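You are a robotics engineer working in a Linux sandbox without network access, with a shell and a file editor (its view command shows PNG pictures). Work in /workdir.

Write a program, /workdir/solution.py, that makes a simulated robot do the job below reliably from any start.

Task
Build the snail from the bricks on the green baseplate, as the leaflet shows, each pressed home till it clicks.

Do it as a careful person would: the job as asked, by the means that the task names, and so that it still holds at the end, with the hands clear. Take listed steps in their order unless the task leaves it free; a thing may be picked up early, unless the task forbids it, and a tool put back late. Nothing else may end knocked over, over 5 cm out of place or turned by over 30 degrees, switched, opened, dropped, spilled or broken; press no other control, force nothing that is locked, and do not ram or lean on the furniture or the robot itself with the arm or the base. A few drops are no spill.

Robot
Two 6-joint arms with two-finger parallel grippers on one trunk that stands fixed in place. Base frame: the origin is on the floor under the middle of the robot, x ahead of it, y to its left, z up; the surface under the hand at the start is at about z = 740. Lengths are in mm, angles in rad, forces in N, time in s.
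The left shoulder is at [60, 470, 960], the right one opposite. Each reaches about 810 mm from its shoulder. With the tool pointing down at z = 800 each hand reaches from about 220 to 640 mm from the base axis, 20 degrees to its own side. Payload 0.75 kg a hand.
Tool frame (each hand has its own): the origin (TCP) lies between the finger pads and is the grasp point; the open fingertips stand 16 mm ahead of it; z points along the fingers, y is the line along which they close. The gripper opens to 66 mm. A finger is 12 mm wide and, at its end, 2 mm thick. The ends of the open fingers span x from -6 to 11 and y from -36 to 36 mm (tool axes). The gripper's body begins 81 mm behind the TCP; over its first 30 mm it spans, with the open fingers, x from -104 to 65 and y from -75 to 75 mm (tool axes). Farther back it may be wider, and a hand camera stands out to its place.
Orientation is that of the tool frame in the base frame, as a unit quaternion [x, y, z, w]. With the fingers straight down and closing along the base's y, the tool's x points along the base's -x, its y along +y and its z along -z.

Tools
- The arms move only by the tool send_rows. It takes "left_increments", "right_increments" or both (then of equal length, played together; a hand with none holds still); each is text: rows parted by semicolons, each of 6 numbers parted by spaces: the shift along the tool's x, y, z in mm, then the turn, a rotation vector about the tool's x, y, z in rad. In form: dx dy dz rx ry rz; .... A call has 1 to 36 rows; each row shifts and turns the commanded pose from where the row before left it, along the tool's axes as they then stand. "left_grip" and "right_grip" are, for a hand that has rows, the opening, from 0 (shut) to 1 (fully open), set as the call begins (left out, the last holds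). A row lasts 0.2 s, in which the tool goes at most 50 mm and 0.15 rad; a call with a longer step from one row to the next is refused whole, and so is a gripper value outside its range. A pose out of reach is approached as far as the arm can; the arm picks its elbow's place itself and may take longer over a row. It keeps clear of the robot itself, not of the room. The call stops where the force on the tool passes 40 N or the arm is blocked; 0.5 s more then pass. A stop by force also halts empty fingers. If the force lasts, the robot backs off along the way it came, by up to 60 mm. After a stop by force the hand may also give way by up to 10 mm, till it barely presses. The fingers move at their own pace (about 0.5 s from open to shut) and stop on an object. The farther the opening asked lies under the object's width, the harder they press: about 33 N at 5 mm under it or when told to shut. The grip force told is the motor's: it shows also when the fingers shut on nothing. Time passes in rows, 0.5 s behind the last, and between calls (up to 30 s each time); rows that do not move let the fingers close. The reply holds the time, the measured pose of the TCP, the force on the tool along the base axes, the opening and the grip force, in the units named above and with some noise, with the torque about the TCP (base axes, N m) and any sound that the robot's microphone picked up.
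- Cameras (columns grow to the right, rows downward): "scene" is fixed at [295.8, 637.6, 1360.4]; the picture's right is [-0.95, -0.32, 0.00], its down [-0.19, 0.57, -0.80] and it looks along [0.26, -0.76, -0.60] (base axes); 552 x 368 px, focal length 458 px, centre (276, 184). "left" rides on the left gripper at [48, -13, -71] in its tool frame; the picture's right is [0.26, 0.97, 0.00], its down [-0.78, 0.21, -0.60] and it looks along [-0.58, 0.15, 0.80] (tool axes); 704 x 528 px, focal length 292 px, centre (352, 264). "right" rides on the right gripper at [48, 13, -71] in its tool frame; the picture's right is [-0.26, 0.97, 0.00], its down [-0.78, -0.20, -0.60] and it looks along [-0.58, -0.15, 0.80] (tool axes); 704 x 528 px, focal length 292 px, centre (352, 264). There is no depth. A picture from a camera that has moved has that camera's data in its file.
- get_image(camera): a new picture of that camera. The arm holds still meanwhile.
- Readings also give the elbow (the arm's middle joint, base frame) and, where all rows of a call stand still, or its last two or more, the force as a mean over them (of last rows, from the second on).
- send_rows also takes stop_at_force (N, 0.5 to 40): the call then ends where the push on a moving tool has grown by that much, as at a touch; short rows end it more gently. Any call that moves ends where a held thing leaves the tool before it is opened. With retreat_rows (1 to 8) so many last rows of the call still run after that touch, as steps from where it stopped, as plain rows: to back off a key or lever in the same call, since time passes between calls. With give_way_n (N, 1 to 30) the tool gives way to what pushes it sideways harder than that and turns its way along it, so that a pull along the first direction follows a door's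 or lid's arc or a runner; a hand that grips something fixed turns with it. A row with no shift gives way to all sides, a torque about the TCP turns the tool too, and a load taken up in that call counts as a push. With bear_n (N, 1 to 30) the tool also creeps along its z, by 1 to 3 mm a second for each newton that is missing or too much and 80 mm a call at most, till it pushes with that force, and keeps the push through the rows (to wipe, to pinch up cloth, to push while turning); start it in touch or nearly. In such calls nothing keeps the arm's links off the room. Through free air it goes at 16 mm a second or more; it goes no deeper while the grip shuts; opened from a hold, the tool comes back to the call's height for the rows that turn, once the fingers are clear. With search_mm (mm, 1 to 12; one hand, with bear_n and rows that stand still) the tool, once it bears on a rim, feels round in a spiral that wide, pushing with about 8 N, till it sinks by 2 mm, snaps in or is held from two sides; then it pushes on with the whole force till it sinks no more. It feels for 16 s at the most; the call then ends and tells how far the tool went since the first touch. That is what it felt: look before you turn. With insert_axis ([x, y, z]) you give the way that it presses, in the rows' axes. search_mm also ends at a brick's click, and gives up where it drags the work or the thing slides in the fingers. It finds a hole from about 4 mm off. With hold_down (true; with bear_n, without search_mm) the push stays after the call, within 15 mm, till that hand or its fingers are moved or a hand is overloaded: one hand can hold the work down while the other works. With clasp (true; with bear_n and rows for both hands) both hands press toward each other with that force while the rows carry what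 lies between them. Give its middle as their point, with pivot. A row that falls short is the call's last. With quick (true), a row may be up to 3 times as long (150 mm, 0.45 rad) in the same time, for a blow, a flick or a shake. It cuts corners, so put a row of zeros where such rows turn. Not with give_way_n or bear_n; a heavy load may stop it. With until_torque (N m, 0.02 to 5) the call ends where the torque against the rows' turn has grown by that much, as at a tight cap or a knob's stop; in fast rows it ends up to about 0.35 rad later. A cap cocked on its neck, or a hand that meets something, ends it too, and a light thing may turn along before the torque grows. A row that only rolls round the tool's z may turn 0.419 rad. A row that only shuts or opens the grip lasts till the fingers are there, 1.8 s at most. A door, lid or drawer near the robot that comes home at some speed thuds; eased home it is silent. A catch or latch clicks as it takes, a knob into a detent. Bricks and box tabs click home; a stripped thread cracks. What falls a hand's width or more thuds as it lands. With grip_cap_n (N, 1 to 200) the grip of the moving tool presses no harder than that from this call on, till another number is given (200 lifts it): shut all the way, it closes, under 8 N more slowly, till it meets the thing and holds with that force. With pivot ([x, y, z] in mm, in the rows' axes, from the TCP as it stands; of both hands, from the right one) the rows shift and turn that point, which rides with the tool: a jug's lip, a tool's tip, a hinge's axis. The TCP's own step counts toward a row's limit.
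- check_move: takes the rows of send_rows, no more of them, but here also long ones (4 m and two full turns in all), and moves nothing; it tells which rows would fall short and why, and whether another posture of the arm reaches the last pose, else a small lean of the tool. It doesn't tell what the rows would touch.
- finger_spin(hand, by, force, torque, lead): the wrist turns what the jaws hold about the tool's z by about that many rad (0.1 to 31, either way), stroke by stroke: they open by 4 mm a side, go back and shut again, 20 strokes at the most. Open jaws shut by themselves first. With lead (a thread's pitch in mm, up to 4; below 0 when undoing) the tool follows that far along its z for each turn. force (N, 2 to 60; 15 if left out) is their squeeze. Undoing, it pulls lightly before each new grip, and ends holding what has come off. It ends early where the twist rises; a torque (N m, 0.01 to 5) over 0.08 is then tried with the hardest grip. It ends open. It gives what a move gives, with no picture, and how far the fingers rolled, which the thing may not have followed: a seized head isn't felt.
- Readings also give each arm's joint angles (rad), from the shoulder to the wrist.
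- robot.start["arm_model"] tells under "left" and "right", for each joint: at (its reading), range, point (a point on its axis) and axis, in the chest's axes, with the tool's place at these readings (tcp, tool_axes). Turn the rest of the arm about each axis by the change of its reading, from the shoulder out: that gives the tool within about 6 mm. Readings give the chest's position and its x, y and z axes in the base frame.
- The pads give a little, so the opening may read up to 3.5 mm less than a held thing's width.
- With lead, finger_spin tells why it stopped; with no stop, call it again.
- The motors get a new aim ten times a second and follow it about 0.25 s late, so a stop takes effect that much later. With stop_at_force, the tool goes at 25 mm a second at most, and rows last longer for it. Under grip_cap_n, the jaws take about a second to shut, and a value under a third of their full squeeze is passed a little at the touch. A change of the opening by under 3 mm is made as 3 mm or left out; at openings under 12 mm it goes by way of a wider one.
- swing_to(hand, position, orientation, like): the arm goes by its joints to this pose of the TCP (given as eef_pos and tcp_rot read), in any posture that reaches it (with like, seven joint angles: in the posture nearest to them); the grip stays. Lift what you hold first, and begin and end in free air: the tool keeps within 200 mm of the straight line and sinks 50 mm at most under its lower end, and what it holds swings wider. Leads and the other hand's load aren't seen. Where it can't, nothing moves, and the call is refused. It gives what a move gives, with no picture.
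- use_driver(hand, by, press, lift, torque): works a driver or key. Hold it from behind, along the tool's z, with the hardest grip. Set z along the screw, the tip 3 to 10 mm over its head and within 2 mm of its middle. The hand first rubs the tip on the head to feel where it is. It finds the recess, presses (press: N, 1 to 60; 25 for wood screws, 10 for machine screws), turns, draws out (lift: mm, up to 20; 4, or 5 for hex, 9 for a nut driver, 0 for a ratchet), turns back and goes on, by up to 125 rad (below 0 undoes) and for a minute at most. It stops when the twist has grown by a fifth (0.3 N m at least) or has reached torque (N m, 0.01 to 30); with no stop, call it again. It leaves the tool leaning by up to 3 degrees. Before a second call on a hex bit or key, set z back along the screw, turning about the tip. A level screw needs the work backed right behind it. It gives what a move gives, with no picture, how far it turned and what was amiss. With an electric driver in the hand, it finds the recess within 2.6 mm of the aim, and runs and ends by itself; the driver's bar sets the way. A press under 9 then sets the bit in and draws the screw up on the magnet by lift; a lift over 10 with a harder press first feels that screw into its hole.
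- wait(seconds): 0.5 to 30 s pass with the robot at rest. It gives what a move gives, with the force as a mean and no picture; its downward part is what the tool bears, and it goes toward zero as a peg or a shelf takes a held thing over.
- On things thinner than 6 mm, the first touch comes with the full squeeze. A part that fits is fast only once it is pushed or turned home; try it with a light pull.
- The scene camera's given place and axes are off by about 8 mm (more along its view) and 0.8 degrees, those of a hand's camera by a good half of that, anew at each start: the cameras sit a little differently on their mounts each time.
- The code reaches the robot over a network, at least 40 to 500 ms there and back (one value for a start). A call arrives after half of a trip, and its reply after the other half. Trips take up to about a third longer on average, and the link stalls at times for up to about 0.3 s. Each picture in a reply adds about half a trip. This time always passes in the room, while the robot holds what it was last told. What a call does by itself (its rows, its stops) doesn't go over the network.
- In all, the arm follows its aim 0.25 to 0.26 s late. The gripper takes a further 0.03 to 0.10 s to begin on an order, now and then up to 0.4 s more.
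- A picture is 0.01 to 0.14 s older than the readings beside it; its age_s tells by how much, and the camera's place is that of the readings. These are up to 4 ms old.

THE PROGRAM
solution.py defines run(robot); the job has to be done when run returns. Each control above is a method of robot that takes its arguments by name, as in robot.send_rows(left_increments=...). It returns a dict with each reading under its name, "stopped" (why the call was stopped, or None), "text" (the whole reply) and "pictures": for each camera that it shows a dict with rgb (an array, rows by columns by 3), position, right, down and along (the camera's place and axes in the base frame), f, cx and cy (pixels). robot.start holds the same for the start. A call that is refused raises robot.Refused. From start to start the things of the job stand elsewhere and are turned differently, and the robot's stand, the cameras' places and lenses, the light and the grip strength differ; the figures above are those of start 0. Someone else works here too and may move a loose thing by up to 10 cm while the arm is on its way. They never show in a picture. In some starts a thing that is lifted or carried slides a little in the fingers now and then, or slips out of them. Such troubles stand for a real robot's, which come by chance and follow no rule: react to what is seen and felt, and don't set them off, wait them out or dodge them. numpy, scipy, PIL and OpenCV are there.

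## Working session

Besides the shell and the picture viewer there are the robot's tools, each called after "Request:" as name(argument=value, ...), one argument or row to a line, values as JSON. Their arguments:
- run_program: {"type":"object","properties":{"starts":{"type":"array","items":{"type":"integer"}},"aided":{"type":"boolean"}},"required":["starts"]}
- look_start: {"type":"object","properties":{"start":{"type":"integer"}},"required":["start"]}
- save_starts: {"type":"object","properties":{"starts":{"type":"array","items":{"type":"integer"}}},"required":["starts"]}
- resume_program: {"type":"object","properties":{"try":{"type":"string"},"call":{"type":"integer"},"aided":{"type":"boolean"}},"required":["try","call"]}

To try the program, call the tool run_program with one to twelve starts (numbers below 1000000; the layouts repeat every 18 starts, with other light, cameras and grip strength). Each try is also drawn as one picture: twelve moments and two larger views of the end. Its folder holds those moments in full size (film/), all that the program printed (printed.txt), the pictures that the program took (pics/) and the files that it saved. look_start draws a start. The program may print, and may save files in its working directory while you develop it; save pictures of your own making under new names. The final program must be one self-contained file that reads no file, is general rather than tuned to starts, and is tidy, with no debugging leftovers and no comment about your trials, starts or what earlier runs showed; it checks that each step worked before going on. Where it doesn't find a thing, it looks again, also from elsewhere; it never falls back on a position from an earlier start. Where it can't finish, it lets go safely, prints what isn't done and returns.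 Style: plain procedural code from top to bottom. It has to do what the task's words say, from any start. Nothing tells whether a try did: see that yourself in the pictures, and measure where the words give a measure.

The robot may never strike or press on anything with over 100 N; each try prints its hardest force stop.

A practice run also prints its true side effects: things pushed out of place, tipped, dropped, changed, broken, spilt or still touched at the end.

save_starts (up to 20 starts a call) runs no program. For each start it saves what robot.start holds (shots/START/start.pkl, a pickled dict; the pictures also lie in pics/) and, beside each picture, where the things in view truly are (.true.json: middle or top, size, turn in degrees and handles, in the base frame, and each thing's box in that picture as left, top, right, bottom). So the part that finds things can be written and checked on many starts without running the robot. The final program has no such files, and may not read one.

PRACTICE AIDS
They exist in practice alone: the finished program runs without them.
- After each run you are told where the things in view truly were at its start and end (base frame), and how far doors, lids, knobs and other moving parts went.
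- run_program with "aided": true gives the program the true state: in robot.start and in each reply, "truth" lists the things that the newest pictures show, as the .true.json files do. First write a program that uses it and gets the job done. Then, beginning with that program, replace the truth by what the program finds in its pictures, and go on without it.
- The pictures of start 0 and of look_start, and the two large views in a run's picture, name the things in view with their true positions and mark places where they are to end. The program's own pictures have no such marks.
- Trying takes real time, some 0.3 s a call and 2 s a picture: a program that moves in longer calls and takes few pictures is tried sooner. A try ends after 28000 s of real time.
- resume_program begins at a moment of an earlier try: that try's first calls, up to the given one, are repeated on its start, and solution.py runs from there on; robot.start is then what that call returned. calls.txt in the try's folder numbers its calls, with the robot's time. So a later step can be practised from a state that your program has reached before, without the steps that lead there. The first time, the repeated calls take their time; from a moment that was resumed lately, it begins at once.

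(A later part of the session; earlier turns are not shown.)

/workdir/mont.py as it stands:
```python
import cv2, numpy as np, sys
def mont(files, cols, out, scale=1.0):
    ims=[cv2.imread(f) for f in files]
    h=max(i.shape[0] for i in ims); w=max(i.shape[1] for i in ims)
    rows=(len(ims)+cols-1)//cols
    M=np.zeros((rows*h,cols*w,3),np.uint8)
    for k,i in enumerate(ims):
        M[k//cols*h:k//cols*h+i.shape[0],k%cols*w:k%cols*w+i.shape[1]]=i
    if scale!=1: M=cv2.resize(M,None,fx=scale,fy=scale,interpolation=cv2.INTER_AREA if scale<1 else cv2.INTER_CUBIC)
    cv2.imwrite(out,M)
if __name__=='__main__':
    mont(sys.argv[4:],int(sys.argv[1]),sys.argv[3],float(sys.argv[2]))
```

Request:
run_program(
  starts=[95,102,103,104,105,106,107,108,109,110,111,112],
  aided=false,
)

```text
start 95: the program ran to its end; ended at 1922 s after 1085 calls; force stops 2, the hardest at 43 N; side effects: none; picture: runs/046_start95/film.png
truly, at the start (base frame, mm): green base plate middle [517.0, -57.0, 745.0], turned 33.0 degrees; yellow two-by-two sloped brick middle [478.0, -217.0, 752.0], turned -136.0 degrees; yellow two-by-four brick middle [336.0, 107.0, 752.0], turned 95.0 degrees; yellow two-by-four brick middle [304.0, -180.0, 752.0], turned -86.0 degrees; red two-by-three brick middle [552.0, 213.0, 752.0], turned 87.0 degrees; red two-by-three brick middle [374.0, 28.0, 752.0], turned 100.0 degrees; yellow two-by-two brick middle [532.0, 83.0, 752.0], turned 31.0 degrees; red two-by-two brick middle [277.0, 53.0, 752.0], turned 164.0 degrees; white two-by-two brick middle [384.0, -186.0, 752.0], turned 52.0 degrees; blue two-by-two brick middle [313.0, -40.0, 752.0], turned -141.0 degrees; yellow two-by-three brick middle [403.0, -414.0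, 752.0], turned -162.0 degrees; red two-by-two sloped brick middle [482.0, 168.0, 752.0], turned -158.0 degrees; blue two-by-two brick middle [418.0, 100.0, 752.0], turned -88.0 degrees; blue two-by-two sloped brick middle [368.0, -122.0, 752.0], turned -86.0 degrees; blue two-by-two building plate middle [321.0, -308.0, 745.0], turned 85.0 degrees; yellow two-by-two building plate middle [309.0, -102.0, 745.0], turned -59.0 degrees
truly, at the end (base frame, mm): green base plate middle [452.0, -269.0, 745.0], turned 38.0 degrees; yellow two-by-two sloped brick middle [388.0, -318.0, 758.0], turned -142.0 degrees; yellow two-by-four brick middle [477.0, -249.0, 758.0], turned 38.0 degrees; yellow two-by-four brick middle [426.0, -289.0, 758.0], turned -142.0 degrees; red two-by-three brick middle [445.0, -274.0, 777.0], turned 38.0 degrees; red two-by-three brick middle [407.0, -303.0, 777.0], turned 38.0 degrees; yellow two-by-two brick middle [489.0, -240.0, 777.0], turned 38.0 degrees; red two-by-two brick middle [401.0, -308.0, 797.0], turned 128.0 degrees; white two-by-two brick middle [426.0, -289.0, 797.0], turned 38.0 degrees; blue two-by-two brick middle [451.0, -269.0, 797.0], turned -142.0 degrees; yellow two-by-three brick middle [496.0, -235.0, 796.0], turned -142.0 degrees; red two-by-two sloped brick middle [401.0, -308.0, 816.0], turned -142.0 degrees; blue two-by-two brick middle [426.0, -289.0, 816.0], turned -52.0 degrees; blue two-by-two sloped brick middle [451.0, -269.0, 816.0], turned 38.0 degrees; blue two-by-two building plate middle [426.0, -289.0, 829.0], turned 128.0 degrees; yellow two-by-two building plate middle [502.0, -230.0, 809.0], turned -52.0 degrees

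start 102: the program ran to its end; ended at 1748 s after 1008 calls; force stops 0; side effects: none; picture: runs/046_start102/film.png
truly, at the start (base frame, mm): green base plate middle [482.0, 29.0, 745.0], turned 91.0 degrees; yellow two-by-two sloped brick middle [428.0, 185.0, 752.0], turned 6.0 degrees; yellow two-by-four brick middle [356.0, 19.0, 752.0], turned -152.0 degrees; yellow two-by-four brick middle [590.0, -310.0, 752.0], turned 12.0 degrees; red two-by-three brick middle [368.0, 331.0, 752.0], turned -58.0 degrees; red two-by-three brick middle [339.0, -113.0, 752.0], turned -131.0 degrees; yellow two-by-two brick middle [498.0, 229.0, 752.0], turned 150.0 degrees; red two-by-two brick middle [566.0, 51.0, 752.0], turned 7.0 degrees; white two-by-two brick middle [379.0, -228.0, 752.0], turned 81.0 degrees; blue two-by-two brick middle [434.0, 355.0, 752.0], turned -8.0 degrees; yellow two-by-three brick middle [456.0, -153.0, 752.0], turned 11.0 degrees; red two-by-two sloped brick middle [521.0, 164.0, 752.0], turned -55.0 degrees; blue two-by-two brick middle [549.0, 289.0, 752.0], turned 125.0 degrees; blue two-by-two sloped brick middle [598.0, -54.0, 752.0], turned -25.0 degrees; blue two-by-two building plate middle [451.0, -218.0, 745.0], turned 84.0 degrees; yellow two-by-two building plate middle [603.0, -123.0, 745.0], turned 129.0 degrees
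truly, at the end (base frame, mm): green base plate middle [445.0, -225.0, 745.0], turned 67.0 degrees; yellow two-by-two sloped brick middle [413.0, -299.0, 758.0], turned -113.0 degrees; yellow two-by-four brick middle [457.0, -195.0, 758.0], turned -113.0 degrees; yellow two-by-four brick middle [432.0, -254.0, 758.0], turned 67.0 degrees; red two-by-three brick middle [441.0, -232.0, 777.0], turned -113.0 degrees; red two-by-three brick middle [423.0, -277.0, 777.0], turned -113.0 degrees; yellow two-by-two brick middle [463.0, -181.0, 777.0], turned 157.0 degrees; red two-by-two brick middle [420.0, -284.0, 797.0], turned 67.0 degrees; white two-by-two brick middle [432.0, -254.0, 797.0], turned 67.0 degrees; blue two-by-two brick middle [444.0, -225.0, 797.0], turned -23.0 degrees; yellow two-by-three brick middle [466.0, -173.0, 797.0], turned 67.0 degrees; red two-by-two sloped brick middle [420.0, -284.0, 816.0], turned -113.0 degrees; blue two-by-two brick middle [432.0, -255.0, 816.0], turned 157.0 degrees; blue two-by-two sloped brick middle [444.0, -225.0, 816.0], turned 67.0 degrees; blue two-by-two building plate middle [432.0, -255.0, 829.0], turned 67.0 degrees; yellow two-by-two building plate middle [469.0, -166.0, 809.0], turned 157.0 degrees

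start 103: the program ran to its end; ended at 1689 s after 953 calls; force stops 0; side effects: none; picture: runs/046_start103/film.png
truly, at the start (base frame, mm): green base plate middle [447.0, -61.0, 745.0], turned 83.0 degrees; yellow two-by-two sloped brick middle [619.0, -295.0, 752.0], turned 156.0 degrees; yellow two-by-four brick middle [511.0, 188.0, 752.0], turned 31.0 degrees; yellow two-by-four brick middle [567.0, -170.0, 752.0], turned 66.0 degrees; red two-by-three brick middle [605.0, -77.0, 752.0], turned 152.0 degrees; red two-by-three brick middle [360.0, -236.0, 752.0], turned -15.0 degrees; yellow two-by-two brick middle [434.0, 129.0, 752.0], turned -119.0 degrees; red two-by-two brick middle [564.0, 3.0, 752.0], turned 34.0 degrees; white two-by-two brick middle [554.0, -266.0, 752.0], turned -132.0 degrees; blue two-by-two brick middle [322.0, -106.0, 752.0], turned -117.0 degrees; yellow two-by-three brick middle [434.0, -237.0, 752.0], turned 170.0 degrees; red two-by-two sloped brick middle [348.0, 80.0, 752.0], turned -90.0 degrees; blue two-by-two brick middle [411.0, 214.0, 752.0], turned -7.0 degrees; blue two-by-two sloped brick middle [338.0, -175.0, 752.0], turned -72.0 degrees; blue two-by-two building plate middle [594.0, -354.0, 745.0], turned 83.0 degrees; yellow two-by-two building plate middle [438.0, -343.0, 745.0], turned 35.0 degrees
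truly, at the end (base frame, mm): green base plate middle [423.0, -217.0, 745.0], turned 71.0 degrees; yellow two-by-two sloped brick middle [397.0, -293.0, 758.0], turned -109.0 degrees; red two-by-three brick middle [405.0, -270.0, 777.0], turned 71.0 degrees; red two-by-two brick middle [403.0, -278.0, 797.0], turned 71.0 degrees; red two-by-two sloped brick middle [403.0, -278.0, 816.0], turned -109.0 degrees; blue two-by-two building plate middle [413.0, -248.0, 829.0], turned 161.0 degrees; black round brick middle [449.0, -167.0, 822.0], turned 25.0 degrees; post knob middle [347.0, -560.0, 750.0], turned 0.0 degrees; post knob middle [347.0, -616.0, 750.0], turned 0.0 degrees; toadstool flat middle [415.0, -645.0, 774.0], turned -90.0 degrees; fir tree flat middle [548.0, -595.0, 801.0], turned -90.0 degrees; hill flat middle [480.0, -645.0, 773.0], turned -90.0 degrees; post knob middle [347.0, -672.0, 750.0], turned 0.0 degrees; scenery stand middle [520.0, -645.0, 749.0], turned -90.0 degrees; apple tree flat middle [547.0, -695.0, 800.0], turned -90.0 degrees; castle backdrop middle [622.0, -645.0, 808.0], turned -90.0 degrees

start 104: the program ran to its end; ended at 1471 s after 907 calls; force stops 0; side effects: none; picture: runs/046_start104/film.png
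truly, at the start (base frame, mm): green base plate middle [432.0, -71.0, 745.0], turned 91.0 degrees; yellow two-by-two sloped brick middle [306.0, 12.0, 752.0], turned -143.0 degrees; yellow two-by-four brick middle [426.0, 141.0, 752.0], turned -171.0 degrees; yellow two-by-four brick middle [364.0, -468.0, 752.0], turned 32.0 degrees; red two-by-three brick middle [289.0, -56.0, 752.0], turned -109.0 degrees; red two-by-three brick middle [409.0, -252.0, 752.0], turned -67.0 degrees; yellow two-by-two brick middle [515.0, -93.0, 752.0], turned 174.0 degrees; red two-by-two brick middle [447.0, 210.0, 752.0], turned 139.0 degrees; white two-by-two brick middle [386.0, 70.0, 752.0], turned 165.0 degrees; blue two-by-two brick middle [441.0, 67.0, 752.0], turned 18.0 degrees; yellow two-by-three brick middle [306.0, -333.0, 752.0], turned -25.0 degrees; red two-by-two sloped brick middle [361.0, 200.0, 752.0], turned 34.0 degrees; blue two-by-two brick middle [511.0, 107.0, 752.0], turned -145.0 degrees; blue two-by-two sloped brick middle [523.0, -153.0, 752.0], turned 49.0 degrees; blue two-by-two building plate middle [529.0, -320.0, 745.0], turned 134.0 degrees; yellow two-by-two building plate middle [322.0, -220.0, 745.0], turned 20.0 degrees
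truly, at the end (base frame, mm): green base plate middle [384.0, -223.0, 745.0], turned 71.0 degrees; yellow two-by-two sloped brick middle [358.0, -299.0, 758.0], turned -109.0 degrees; yellow two-by-four brick middle [394.0, -193.0, 758.0], turned 71.0 degrees; yellow two-by-four brick middle [373.0, -254.0, 758.0], turned 71.0 degrees; red two-by-three brick middle [366.0, -276.0, 777.0], turned -109.0 degrees; red two-by-three brick middle [381.0, -231.0, 777.0], turned 71.0 degrees; yellow two-by-two brick middle [399.0, -178.0, 777.0], turned 161.0 degrees; red two-by-two brick middle [363.0, -284.0, 797.0], turned 161.0 degrees; white two-by-two brick middle [374.0, -254.0, 797.0], turned 161.0 degrees; blue two-by-two brick middle [384.0, -223.0, 797.0], turned 71.0 degrees; yellow two-by-three brick middle [402.0, -170.0, 797.0], turned 71.0 degrees; red two-by-two sloped brick middle [363.0, -284.0, 816.0], turned -109.0 degrees; blue two-by-two brick middle [374.0, -254.0, 816.0], turned -109.0 degrees; blue two-by-two sloped brick middle [384.0, -224.0, 816.0], turned 71.0 degrees; blue two-by-two building plate middle [374.0, -254.0, 829.0], turned 161.0 degrees; yellow two-by-two building plate middle [405.0, -163.0, 809.0], turned 71.0 degrees

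start 105: the program ran to its end; ended at 1752 s after 1144 calls; force stops 0; side effects: none; picture: runs/046_start105/film.png
truly, at the start (base frame, mm): green base plate middle [436.0, -83.0, 745.0], turned 90.0 degrees; yellow two-by-two sloped brick middle [346.0, -165.0, 752.0], turned -102.0 degrees; yellow two-by-four brick middle [481.0, 66.0, 752.0], turned 167.0 degrees; yellow two-by-four brick middle [315.0, 15.0, 752.0], turned 1.0 degrees; red two-by-three brick middle [535.0, -60.0, 752.0], turned -80.0 degrees; red two-by-three brick middle [431.0, -372.0, 752.0], turned -49.0 degrees; yellow two-by-two brick middle [523.0, 209.0, 752.0], turned -50.0 degrees; red two-by-two brick middle [288.0, -194.0, 752.0], turned -47.0 degrees; white two-by-two brick middle [421.0, -231.0, 752.0], turned 158.0 degrees; blue two-by-two brick middle [458.0, 175.0, 752.0], turned -51.0 degrees; yellow two-by-three brick middle [390.0, -306.0, 752.0], turned -166.0 degrees; red two-by-two sloped brick middle [383.0, 152.0, 752.0], turned -145.0 degrees; blue two-by-two brick middle [406.0, 52.0, 752.0], turned -30.0 degrees; blue two-by-two sloped brick middle [508.0, -232.0, 752.0], turned -123.0 degrees; blue two-by-two building plate middle [554.0, -400.0, 745.0], turned 171.0 degrees; yellow two-by-two building plate middle [365.0, -233.0, 745.0], turned -95.0 degrees
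truly, at the end (base frame, mm): green base plate middle [397.0, -185.0, 745.0], turned 75.0 degrees; yellow two-by-two sloped brick middle [376.0, -263.0, 758.0], turned -105.0 degrees; yellow two-by-four brick middle [405.0, -155.0, 758.0], turned 75.0 degrees; yellow two-by-four brick middle [389.0, -216.0, 758.0], turned 75.0 degrees; red two-by-three brick middle [395.0, -193.0, 777.0], turned -105.0 degrees; red two-by-three brick middle [382.0, -240.0, 777.0], turned 75.0 degrees; yellow two-by-two brick middle [410.0, -139.0, 777.0], turned 75.0 degrees; red two-by-two brick middle [380.0, -247.0, 797.0], turned -15.0 degrees; white two-by-two brick middle [389.0, -216.0, 797.0], turned 165.0 degrees; yellow two-by-three brick middle [412.0, -131.0, 797.0], turned 75.0 degrees; red two-by-two sloped brick middle [380.0, -247.0, 816.0], turned -105.0 degrees; blue two-by-two brick middle [397.0, -185.0, 797.0], turned -15.0 degrees; yellow two-by-two building plate middle [414.0, -124.0, 809.0], turned -105.0 degrees; black round brick middle [419.0, -133.0, 822.0], turned 119.0 degrees; post knob middle [297.0, -560.0, 750.0], turned 0.0 degrees; post knob middle [297.0, -616.0, 750.0], turned 0.0 degrees

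start 106: the program ran to its end; ended at 1299 s after 824 calls; force stops 0; side effects: none; picture: runs/046_start106/film.png
truly, at the start (base frame, mm): green base plate middle [432.0, -71.0, 745.0], turned 91.0 degrees; yellow two-by-two sloped brick middle [515.0, -409.0, 752.0], turned -109.0 degrees; yellow two-by-four brick middle [311.0, -158.0, 752.0], turned -44.0 degrees; yellow two-by-four brick middle [348.0, -374.0, 752.0], turned 152.0 degrees; red two-by-three brick middle [406.0, 152.0, 752.0], turned -45.0 degrees; red two-by-three brick middle [473.0, -344.0, 752.0], turned 74.0 degrees; yellow two-by-two brick middle [352.0, -57.0, 752.0], turned -178.0 degrees; red two-by-two brick middle [298.0, -63.0, 752.0], turned -133.0 degrees; white two-by-two brick middle [414.0, -239.0, 752.0], turned -126.0 degrees; blue two-by-two brick middle [401.0, 244.0, 752.0], turned 155.0 degrees; yellow two-by-three brick middle [521.0, -152.0, 752.0], turned -81.0 degrees; red two-by-two sloped brick middle [315.0, 47.0, 752.0], turned 117.0 degrees; blue two-by-two brick middle [539.0, -23.0, 752.0], turned -52.0 degrees; blue two-by-two sloped brick middle [292.0, -301.0, 752.0], turned -179.0 degrees; blue two-by-two building plate middle [312.0, -238.0, 745.0], turned -172.0 degrees; yellow two-by-two building plate middle [427.0, -417.0, 745.0], turned 34.0 degrees
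truly, at the end (base frame, mm): green base plate middle [423.0, -205.0, 745.0], turned 59.0 degrees; yellow two-by-two sloped brick middle [383.0, -273.0, 758.0], turned -120.0 degrees; red two-by-three brick middle [395.0, -253.0, 777.0], turned 59.0 degrees; red two-by-two brick middle [391.0, -260.0, 797.0], turned -121.0 degrees; red two-by-two sloped brick middle [391.0, -260.0, 816.0], turned -121.0 degrees; blue two-by-two sloped brick middle [423.0, -205.0, 816.0], turned 59.0 degrees; blue two-by-two building plate middle [407.0, -232.0, 829.0], turned -120.0 degrees; black round brick middle [459.0, -160.0, 822.0], turned 23.0 degrees; post knob middle [297.0, -560.0, 750.0], turned 0.0 degrees; post knob middle [297.0, -616.0, 750.0], turned 0.0 degrees; fir tree flat middle [498.0, -595.0, 801.0], turned -90.0 degrees; toadstool flat middle [365.0, -645.0, 774.0], turned -90.0 degrees; hill flat middle [430.0, -645.0, 773.0], turned -90.0 degrees; scenery stand middle [470.0, -645.0, 749.0], turned -90.0 degrees; apple tree flat middle [497.0, -695.0, 800.0], turned -90.0 degrees; castle backdrop middle [572.0, -645.0, 808.0], turned -90.0 degrees

start 107: the program ran to its end; ended at 1584 s after 1042 calls; force stops 0; side effects: none; picture: runs/046_start107/film.png
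truly, at the start (base frame, mm): green base plate middle [463.0, -24.0, 745.0], turned 57.0 degrees; yellow two-by-two sloped brick middle [458.0, -177.0, 752.0], turned 165.0 degrees; yellow two-by-four brick middle [295.0, -91.0, 752.0], turned -59.0 degrees; yellow two-by-four brick middle [385.0, -250.0, 752.0], turned 159.0 degrees; red two-by-three brick middle [278.0, 283.0, 752.0], turned 177.0 degrees; red two-by-three brick middle [299.0, -180.0, 752.0], turned 40.0 degrees; yellow two-by-two brick middle [551.0, 228.0, 752.0], turned -161.0 degrees; red two-by-two brick middle [367.0, 238.0, 752.0], turned -96.0 degrees; white two-by-two brick middle [537.0, -279.0, 752.0], turned -161.0 degrees; blue two-by-two brick middle [333.0, 118.0, 752.0], turned -171.0 degrees; yellow two-by-three brick middle [344.0, -349.0, 752.0], turned 25.0 degrees; red two-by-two sloped brick middle [464.0, 223.0, 752.0], turned -22.0 degrees; blue two-by-two brick middle [306.0, 189.0, 752.0], turned 3.0 degrees; blue two-by-two sloped brick middle [535.0, -218.0, 752.0], turned 75.0 degrees; blue two-by-two building plate middle [298.0, -285.0, 745.0], turned -109.0 degrees; yellow two-by-two building plate middle [547.0, -410.0, 745.0], turned 42.0 degrees
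truly, at the end (base frame, mm): green base plate middle [412.0, -211.0, 745.0], turned 36.0 degrees; yellow two-by-two sloped brick middle [347.0, -258.0, 758.0], turned -144.0 degrees; yellow two-by-four brick middle [438.0, -192.0, 758.0], turned -144.0 degrees; yellow two-by-four brick middle [386.0, -229.0, 758.0], turned -144.0 degrees; red two-by-three brick middle [367.0, -243.0, 777.0], turned 36.0 degrees; yellow two-by-two brick middle [451.0, -182.0, 777.0], turned 126.0 degrees; red two-by-two brick middle [360.0, -248.0, 797.0], turned -144.0 degrees; yellow two-by-three brick middle [457.0, -178.0, 797.0], turned 36.0 degrees; red two-by-two sloped brick middle [360.0, -248.0, 816.0], turned -144.0 degrees; yellow two-by-two building plate middle [464.0, -173.0, 809.0], turned 36.0 degrees; black round brick middle [462.0, -184.0, 822.0], turned 143.0 degrees; black round brick middle [453.0, -171.0, 822.0], turned -164.0 degrees; post knob middle [297.0, -510.0, 750.0], turned 0.0 degrees; toadstool flat middle [365.0, -595.0, 774.0], turned -90.0 degrees; post knob middle [297.0, -566.0, 750.0], turned 0.0 degrees; fir tree flat middle [498.0, -545.0, 801.0], turned -90.0 degrees

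start 108: the program ran to its end; ended at 1951 s after 1115 calls; force stops 0; side effects: none; picture: runs/046_start108/film.png
truly, at the start (base frame, mm): green base plate middle [528.0, -85.0, 745.0], turned 89.0 degrees; yellow two-by-two sloped brick middle [422.0, -338.0, 752.0], turned -4.0 degrees; yellow two-by-four brick middle [396.0, 85.0, 752.0], turned -80.0 degrees; yellow two-by-four brick middle [510.0, -346.0, 752.0], turned 68.0 degrees; red two-by-three brick middle [485.0, 58.0, 752.0], turned 89.0 degrees; red two-by-three brick middle [432.0, -50.0, 752.0], turned 151.0 degrees; yellow two-by-two brick middle [497.0, 224.0, 752.0], turned 24.0 degrees; red two-by-two brick middle [369.0, -30.0, 752.0], turned 168.0 degrees; white two-by-two brick middle [533.0, -262.0, 752.0], turned 180.0 degrees; blue two-by-two brick middle [494.0, 169.0, 752.0], turned -98.0 degrees; yellow two-by-three brick middle [671.0, -372.0, 752.0], turned 66.0 degrees; red two-by-two sloped brick middle [537.0, 72.0, 752.0], turned -157.0 degrees; blue two-by-two brick middle [679.0, 220.0, 752.0], turned -57.0 degrees; blue two-by-two sloped brick middle [642.0, -100.0, 752.0], turned -23.0 degrees; blue two-by-two building plate middle [602.0, -225.0, 745.0], turned 7.0 degrees; yellow two-by-two building plate middle [389.0, -152.0, 745.0], turned -83.0 degrees
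truly, at the end (base frame, mm): green base plate middle [454.0, -264.0, 745.0], turned 62.0 degrees; yellow two-by-two sloped brick middle [417.0, -335.0, 758.0], turned -118.0 degrees; yellow two-by-four brick middle [469.0, -236.0, 758.0], turned -118.0 degrees; yellow two-by-four brick middle [439.0, -293.0, 758.0], turned 62.0 degrees; red two-by-three brick middle [450.0, -271.0, 777.0], turned 62.0 degrees; red two-by-three brick middle [428.0, -314.0, 777.0], turned -118.0 degrees; yellow two-by-two brick middle [476.0, -222.0, 777.0], turned -118.0 degrees; red two-by-two brick middle [424.0, -321.0, 797.0], turned 152.0 degrees; white two-by-two brick middle [439.0, -293.0, 797.0], turned -118.0 degrees; yellow two-by-three brick middle [480.0, -215.0, 797.0], turned 62.0 degrees; red two-by-two sloped brick middle [424.0, -321.0, 816.0], turned -118.0 degrees; blue two-by-two brick middle [439.0, -293.0, 816.0], turned 62.0 degrees; blue two-by-two sloped brick middle [454.0, -264.0, 816.0], turned 62.0 degrees; blue two-by-two building plate middle [439.0, -293.0, 829.0], turned -28.0 degrees; yellow two-by-two building plate middle [484.0, -208.0, 809.0], turned -28.0 degrees; black round brick middle [473.0, -211.0, 822.0], turned 172.0 degrees

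start 109: the program ran to its end; ended at 1922 s after 1010 calls; force stops 1, the hardest at 40 N; side effects: none; picture: runs/046_start109/film.png
truly, at the start (base frame, mm): green base plate middle [467.0, -149.0, 745.0], turned 89.0 degrees; yellow two-by-two sloped brick middle [342.0, -320.0, 752.0], turned -16.0 degrees; yellow two-by-four brick middle [430.0, 50.0, 752.0], turned -180.0 degrees; yellow two-by-four brick middle [610.0, -422.0, 752.0], turned 105.0 degrees; red two-by-three brick middle [513.0, 121.0, 752.0], turned -82.0 degrees; red two-by-three brick middle [501.0, -395.0, 752.0], turned 80.0 degrees; yellow two-by-two brick middle [354.0, -172.0, 752.0], turned -29.0 degrees; red two-by-two brick middle [372.0, 129.0, 752.0], turned -12.0 degrees; white two-by-two brick middle [481.0, -472.0, 752.0], turned -92.0 degrees; blue two-by-two brick middle [371.0, -91.0, 752.0], turned -164.0 degrees; yellow two-by-three brick middle [575.0, -312.0, 752.0], turned 86.0 degrees; red two-by-two sloped brick middle [501.0, 6.0, 752.0], turned 18.0 degrees; blue two-by-two brick middle [388.0, 197.0, 752.0], turned 80.0 degrees; blue two-by-two sloped brick middle [565.0, -191.0, 752.0], turned 34.0 degrees; blue two-by-two building plate middle [347.0, -388.0, 745.0], turned -43.0 degrees; yellow two-by-two building plate middle [564.0, -22.0, 745.0], turned -89.0 degrees
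truly, at the end (base frame, mm): green base plate middle [431.0, -241.0, 745.0], turned 68.0 degrees; yellow two-by-two sloped brick middle [401.0, -315.0, 758.0], turned -112.0 degrees; yellow two-by-four brick middle [443.0, -211.0, 758.0], turned -112.0 degrees; yellow two-by-four brick middle [419.0, -271.0, 758.0], turned -112.0 degrees; red two-by-three brick middle [428.0, -249.0, 777.0], turned -112.0 degrees; red two-by-three brick middle [410.0, -293.0, 777.0], turned 68.0 degrees; yellow two-by-two brick middle [449.0, -197.0, 777.0], turned -22.0 degrees; red two-by-two brick middle [407.0, -301.0, 797.0], turned -22.0 degrees; yellow two-by-three brick middle [452.0, -189.0, 797.0], turned -112.0 degrees; red two-by-two sloped brick middle [407.0, -301.0, 816.0], turned -112.0 degrees; blue two-by-two brick middle [419.0, -271.0, 816.0], turned 158.0 degrees; blue two-by-two sloped brick middle [431.0, -241.0, 816.0], turned 68.0 degrees; blue two-by-two building plate middle [419.0, -271.0, 829.0], turned -22.0 degrees; black round brick middle [444.0, -186.0, 822.0], turned 17.0 degrees; black round brick middle [459.0, -192.0, 822.0], turned -93.0 degrees; post knob middle [347.0, -610.0, 750.0], turned 0.0 degrees

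start 110: the program ran to its end; ended at 1682 s after 1161 calls; force stops 1, the hardest at 41 N; side effects: none; picture: runs/046_start110/film.png
truly, at the start (base frame, mm): green base plate middle [515.0, -185.0, 745.0], turned 83.0 degrees; yellow two-by-two sloped brick middle [652.0, -256.0, 752.0], turned -5.0 degrees; yellow two-by-four brick middle [452.0, 80.0, 752.0], turned -146.0 degrees; yellow two-by-four brick middle [505.0, -399.0, 752.0], turned 173.0 degrees; red two-by-three brick middle [393.0, 160.0, 752.0], turned 134.0 degrees; red two-by-three brick middle [630.0, -75.0, 752.0], turned -106.0 degrees; yellow two-by-two brick middle [480.0, -45.0, 752.0], turned -117.0 degrees; red two-by-two brick middle [593.0, 132.0, 752.0], turned -103.0 degrees; white two-by-two brick middle [635.0, -337.0, 752.0], turned 104.0 degrees; blue two-by-two brick middle [555.0, -39.0, 752.0], turned -155.0 degrees; yellow two-by-three brick middle [400.0, -26.0, 752.0], turned 84.0 degrees; red two-by-two sloped brick middle [389.0, -127.0, 752.0], turned -13.0 degrees; blue two-by-two brick middle [566.0, 20.0, 752.0], turned 113.0 degrees; blue two-by-two sloped brick middle [563.0, -452.0, 752.0], turned -3.0 degrees; blue two-by-two building plate middle [423.0, -489.0, 745.0], turned 0.0 degrees; yellow two-by-two building plate middle [388.0, -289.0, 745.0], turned -146.0 degrees
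truly, at the end (base frame, mm): green base plate middle [453.0, -263.0, 745.0], turned 63.0 degrees; yellow two-by-two sloped brick middle [417.0, -334.0, 758.0], turned -117.0 degrees; red two-by-three brick middle [428.0, -313.0, 777.0], turned 63.0 degrees; red two-by-two brick middle [424.0, -320.0, 797.0], turned -117.0 degrees; yellow two-by-three brick middle [479.0, -213.0, 797.0], turned 63.0 degrees; red two-by-two sloped brick middle [425.0, -320.0, 816.0], turned -117.0 degrees; blue two-by-two sloped brick middle [453.0, -263.0, 816.0], turned 63.0 degrees; blue two-by-two building plate middle [439.0, -291.0, 829.0], turned 63.0 degrees; yellow two-by-two building plate middle [482.0, -206.0, 809.0], turned -117.0 degrees; black round brick middle [471.0, -209.0, 822.0], turned 125.0 degrees; black round brick middle [486.0, -216.0, 822.0], turned 106.0 degrees; post knob middle [397.0, -660.0, 750.0], turned 0.0 degrees; post knob middle [397.0, -716.0, 750.0], turned 0.0 degrees; fir tree flat middle [598.0, -695.0, 801.0], turned -90.0 degrees; hill flat middle [530.0, -745.0, 773.0], turned -90.0 degrees

start 111: the program ran to its end; ended at 1480 s after 1024 calls; force stops 1, the hardest at 41 N; side effects: none; picture: runs/046_start111/film.png
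truly, at the start (base frame, mm): green base plate middle [485.0, -11.0, 745.0], turned 171.0 degrees; yellow two-by-two sloped brick middle [363.0, -122.0, 752.0], turned -141.0 degrees; yellow two-by-four brick middle [487.0, 119.0, 752.0], turned 114.0 degrees; yellow two-by-four brick middle [379.0, -248.0, 752.0], turned 108.0 degrees; red two-by-three brick middle [627.0, 193.0, 752.0], turned -49.0 degrees; red two-by-three brick middle [293.0, -187.0, 752.0], turned 103.0 degrees; yellow two-by-two brick middle [419.0, 100.0, 752.0], turned -177.0 degrees; red two-by-two brick middle [424.0, -178.0, 752.0], turned 101.0 degrees; white two-by-two brick middle [417.0, -329.0, 752.0], turned -171.0 degrees; blue two-by-two brick middle [292.0, 180.0, 752.0], turned 125.0 degrees; yellow two-by-three brick middle [443.0, -111.0, 752.0], turned 4.0 degrees; red two-by-two sloped brick middle [319.0, 34.0, 752.0], turned -148.0 degrees; blue two-by-two brick middle [382.0, 236.0, 752.0], turned -178.0 degrees; blue two-by-two sloped brick middle [320.0, -398.0, 752.0], turned 2.0 degrees; blue two-by-two building plate middle [526.0, -120.0, 745.0], turned 151.0 degrees; yellow two-by-two building plate middle [476.0, -233.0, 745.0], turned 75.0 degrees
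truly, at the end (base frame, mm): green base plate middle [423.0, -211.0, 745.0], turned -145.0 degrees; yellow two-by-two sloped brick middle [358.0, -258.0, 758.0], turned -145.0 degrees; yellow two-by-four brick middle [397.0, -230.0, 758.0], turned 35.0 degrees; red two-by-three brick middle [377.0, -244.0, 777.0], turned 35.0 degrees; red two-by-two brick middle [371.0, -248.0, 797.0], turned 125.0 degrees; yellow two-by-three brick middle [469.0, -179.0, 797.0], turned 35.0 degrees; red two-by-two sloped brick middle [371.0, -248.0, 816.0], turned -145.0 degrees; yellow two-by-two building plate middle [475.0, -174.0, 809.0], turned 125.0 degrees; black round brick middle [473.0, -185.0, 822.0], turned 64.0 degrees; post knob middle [297.0, -560.0, 750.0], turned 0.0 degrees; post knob middle [297.0, -616.0, 750.0], turned 0.0 degrees; fir tree flat middle [498.0, -595.0, 801.0], turned -90.0 degrees; toadstool flat middle [365.0, -645.0, 774.0], turned -90.0 degrees; hill flat middle [430.0, -645.0, 773.0], turned -90.0 degrees; scenery stand middle [470.0, -645.0, 749.0], turned -90.0 degrees; apple tree flat middle [497.0, -695.0, 800.0], turned -90.0 degrees

start 112: the program ran to its end; ended at 1472 s after 965 calls; force stops 0; side effects: none; picture: runs/046_start112/film.png
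truly, at the start (base frame, mm): green base plate middle [424.0, -53.0, 745.0], turned -85.0 degrees; yellow two-by-two sloped brick middle [364.0, -323.0, 752.0], turned 32.0 degrees; yellow two-by-four brick middle [285.0, 72.0, 752.0], turned -92.0 degrees; yellow two-by-four brick middle [416.0, -461.0, 752.0], turned 62.0 degrees; red two-by-three brick middle [296.0, -28.0, 752.0], turned 166.0 degrees; red two-by-three brick middle [294.0, -323.0, 752.0], turned 61.0 degrees; yellow two-by-two brick middle [481.0, 148.0, 752.0], turned -27.0 degrees; red two-by-two brick middle [522.0, -126.0, 752.0], turned -144.0 degrees; white two-by-two brick middle [318.0, -243.0, 752.0], turned -33.0 degrees; blue two-by-two brick middle [367.0, 178.0, 752.0], turned 118.0 degrees; yellow two-by-three brick middle [296.0, -122.0, 752.0], turned 21.0 degrees; red two-by-two sloped brick middle [506.0, 89.0, 752.0], turned 32.0 degrees; blue two-by-two brick middle [419.0, 101.0, 752.0], turned 88.0 degrees; blue two-by-two sloped brick middle [300.0, -461.0, 752.0], turned 164.0 degrees; blue two-by-two building plate middle [531.0, -253.0, 745.0], turned -91.0 degrees; yellow two-by-two building plate middle [417.0, -207.0, 745.0], turned -122.0 degrees
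truly, at the end (base frame, mm): green base plate middle [431.0, -241.0, 745.0], turned -113.0 degrees; yellow two-by-two sloped brick middle [400.0, -314.0, 758.0], turned -113.0 degrees; yellow two-by-four brick middle [443.0, -211.0, 758.0], turned -113.0 degrees; yellow two-by-four brick middle [419.0, -270.0, 758.0], turned 67.0 degrees; red two-by-three brick middle [428.0, -248.0, 777.0], turned -113.0 degrees; red two-by-three brick middle [409.0, -292.0, 777.0], turned 67.0 degrees; yellow two-by-two brick middle [449.0, -196.0, 777.0], turned -23.0 degrees; red two-by-two brick middle [406.0, -300.0, 797.0], turned 158.0 degrees; white two-by-two brick middle [419.0, -270.0, 797.0], turned -23.0 degrees; yellow two-by-three brick middle [452.0, -189.0, 797.0], turned 67.0 degrees; red two-by-two sloped brick middle [406.0, -300.0, 816.0], turned -112.0 degrees; blue two-by-two brick middle [431.0, -241.0, 797.0], turned 157.0 degrees; blue two-by-two building plate middle [419.0, -271.0, 829.0], turned 68.0 degrees; yellow two-by-two building plate middle [456.0, -182.0, 809.0], turned -113.0 degrees; black round brick middle [460.0, -192.0, 822.0], turned -122.0 degrees; post knob middle [297.0, -610.0, 750.0], turned 0.0 degrees
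```

```bash
cd /workdir; md5sum solution.py old/final_046.py; for d in runs/046_start*; do echo "$d printed=$(wc -c < $d/printed.txt) pics=$(ls $d/pics/*.png | wc -l) $(ls $d | tr '\n' ' ')"; done; cat v/lastpics.py; python v/lastpics.py 046; ls runs/046_start103/film; head -c 600 runs/046_start103/calls.txt
```

```text
ebcaac1d4331f7e019d7ec383691bafe  solution.py
ebcaac1d4331f7e019d7ec383691bafe  old/final_046.py
runs/046_start102 printed=0 pics=157 calls.txt film film.png pics printed.txt solution.py 
runs/046_start103 printed=0 pics=149 calls.txt film film.png pics printed.txt solution.py 
runs/046_start104 printed=0 pics=141 calls.txt film film.png pics printed.txt solution.py 
runs/046_start105 printed=0 pics=198 calls.txt film film.png pics printed.txt solution.py 
runs/046_start106 printed=0 pics=139 calls.txt film film.png pics printed.txt solution.py 
runs/046_start107 printed=0 pics=178 calls.txt film film.png pics printed.txt solution.py 
runs/046_start108 printed=0 pics=181 calls.txt film film.png pics printed.txt solution.py 
runs/046_start109 printed=0 pics=173 calls.txt film film.png pics printed.txt solution.py 
runs/046_start110 printed=0 pics=178 calls.txt film film.png pics printed.txt solution.py 
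runs/046_start111 printed=0 pics=162 calls.txt film film.png pics printed.txt solution.py 
runs/046_start112 printed=0 pics=163 calls.txt film film.png pics printed.txt solution.py 
runs/046_start95 printed=0 pics=189 calls.txt film film.png pics printed.txt solution.py 
import sys,glob,os,cv2,numpy as np
ims=[]
for d in sorted(glob.glob('runs/%03d_start*'%int(sys.argv[1])),key=lambda d:int(d.split('start')[1])):
    f=max(glob.glob(d+'/pics/*right.png'),key=lambda f:int(os.path.basename(f).split('_')[0]))
    im=cv2.imread(f)[0:250,230:630]; im=(255*(im/255.)**0.65).astype(np.uint8)
    cv2.putText(im,d.split('start')[1],(5,22),0,0.8,(255,0,255),2); ims.append(im)
while len(ims)%4: ims.append(ims[0]*0)
cv2.imwrite('v/last.png',np.vstack([np.hstack(ims[i:i+4]) for i in range(0,len(ims),4)]))
00_0s.png
01_64s.png
02_145s.png
03_204s.png
04_282s.png
05_390s.png
06_596s.png
07_819s.png
08_1009s.png
09_1179s.png
10_1449s.png
11_1689s.png
1 4.3 s send_rows
2 5.4 s swing_to
3 11.2 s send_rows
4 11.5 s get_image
5 13.5 s send_rows
6 13.8 s get_image
7 15.8 s send_rows
8 16.1 s get_image
9 18.1 s send_rows
10 18.4 s get_image
11 20.4 s send_rows
12 20.7 s get_image
13 22.7 s send_rows
14 23.0 s get_image
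15 29.2 s send_rows
16 29.6 s get_image
17 33.8 s send_rows
18 34.1 s get_image
19 58.1 s send_rows
20 59.1 s swing_to
21 62.0 s send_rows
22 62.2 s get_image
23 64.3 s send_rows
24 64.6 s get_image
25 66.6 s send_rows
26 66.9 s get_image
27 68.9 s send_rows
28 69.2 s get_image
29 71.2 s send_rows
30 71.5 s get_image
31 78.9 s sen
```

View /workdir/v/last.png

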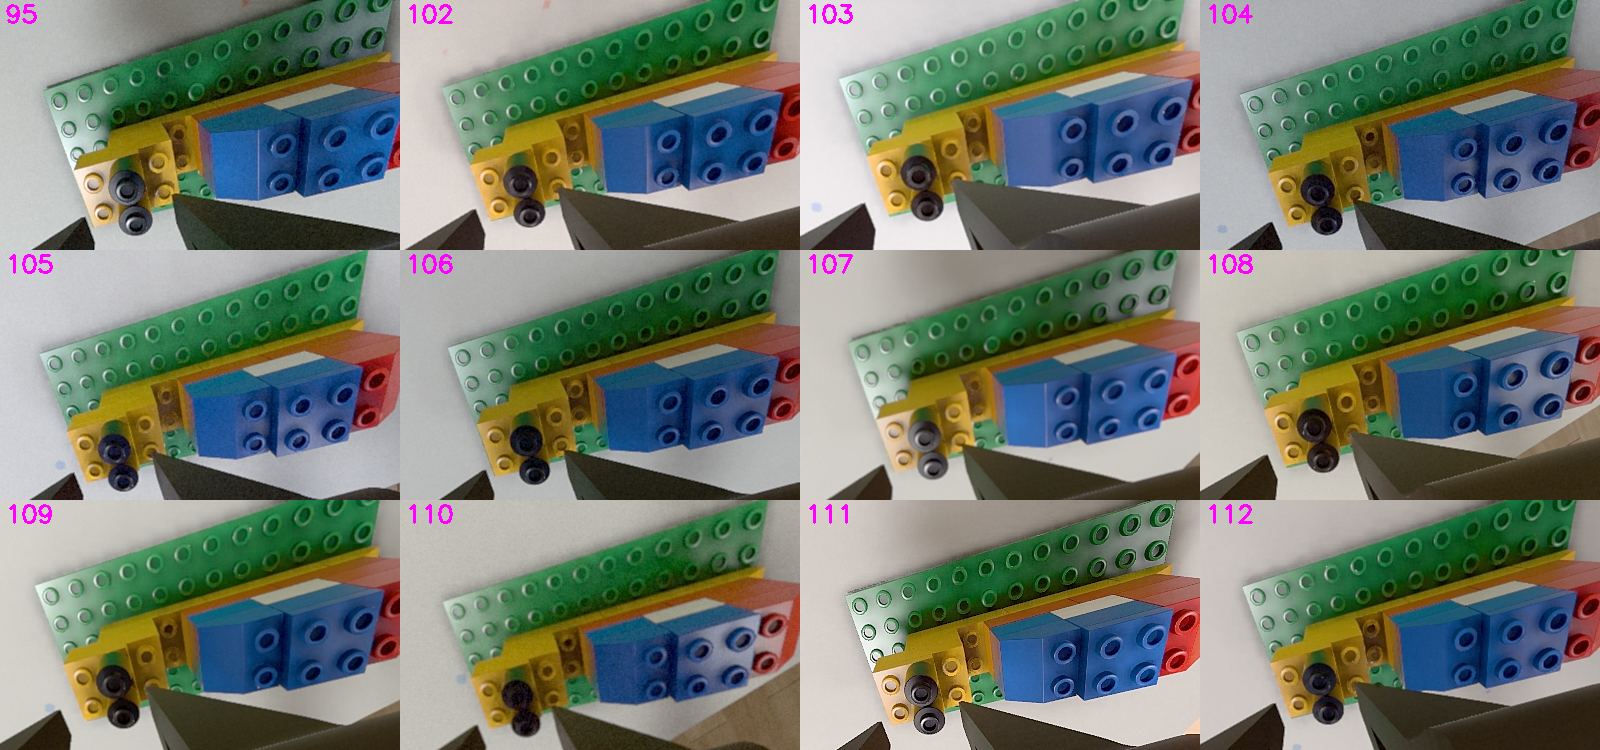

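View /workdir/runs/046_start105/film.png

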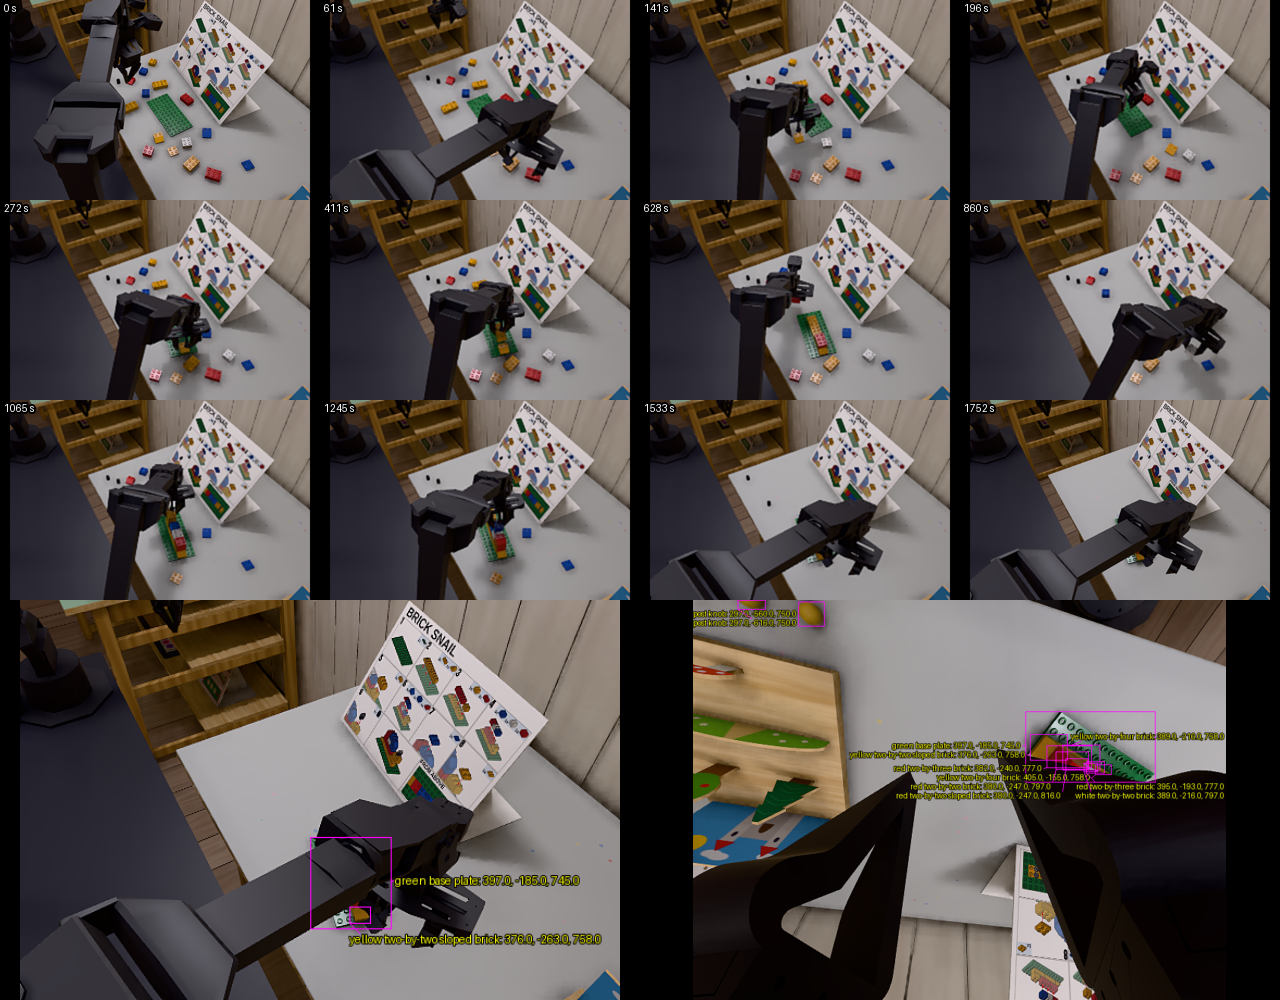

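```bash
cd /workdir && python mont.py 4 0.7 v/ends.png $(for s in 95 102 103 104 105 106 107 108 109 110 111 112; do ls runs/046_start$s/film/11_*; done) && ls runs/046_start105/pics | head -6 && cat runs/046_start105/pics/$(ls runs/046_start105/pics | grep json | sed -n 20p)
```

```text
000_left.json
000_left.png
000_right.json
000_right.png
000_scene.json
000_scene.png
{"position": [322.1, -204.8, 876.9], "right": [-0.8638, 0.5037, -0.009], "down": [0.4046, 0.7043, 0.5834], "along": [0.3002, 0.5003, -0.8122], "f": 292.3, "cx": 352.0, "cy": 264.0, "age_s": 0.033}
```

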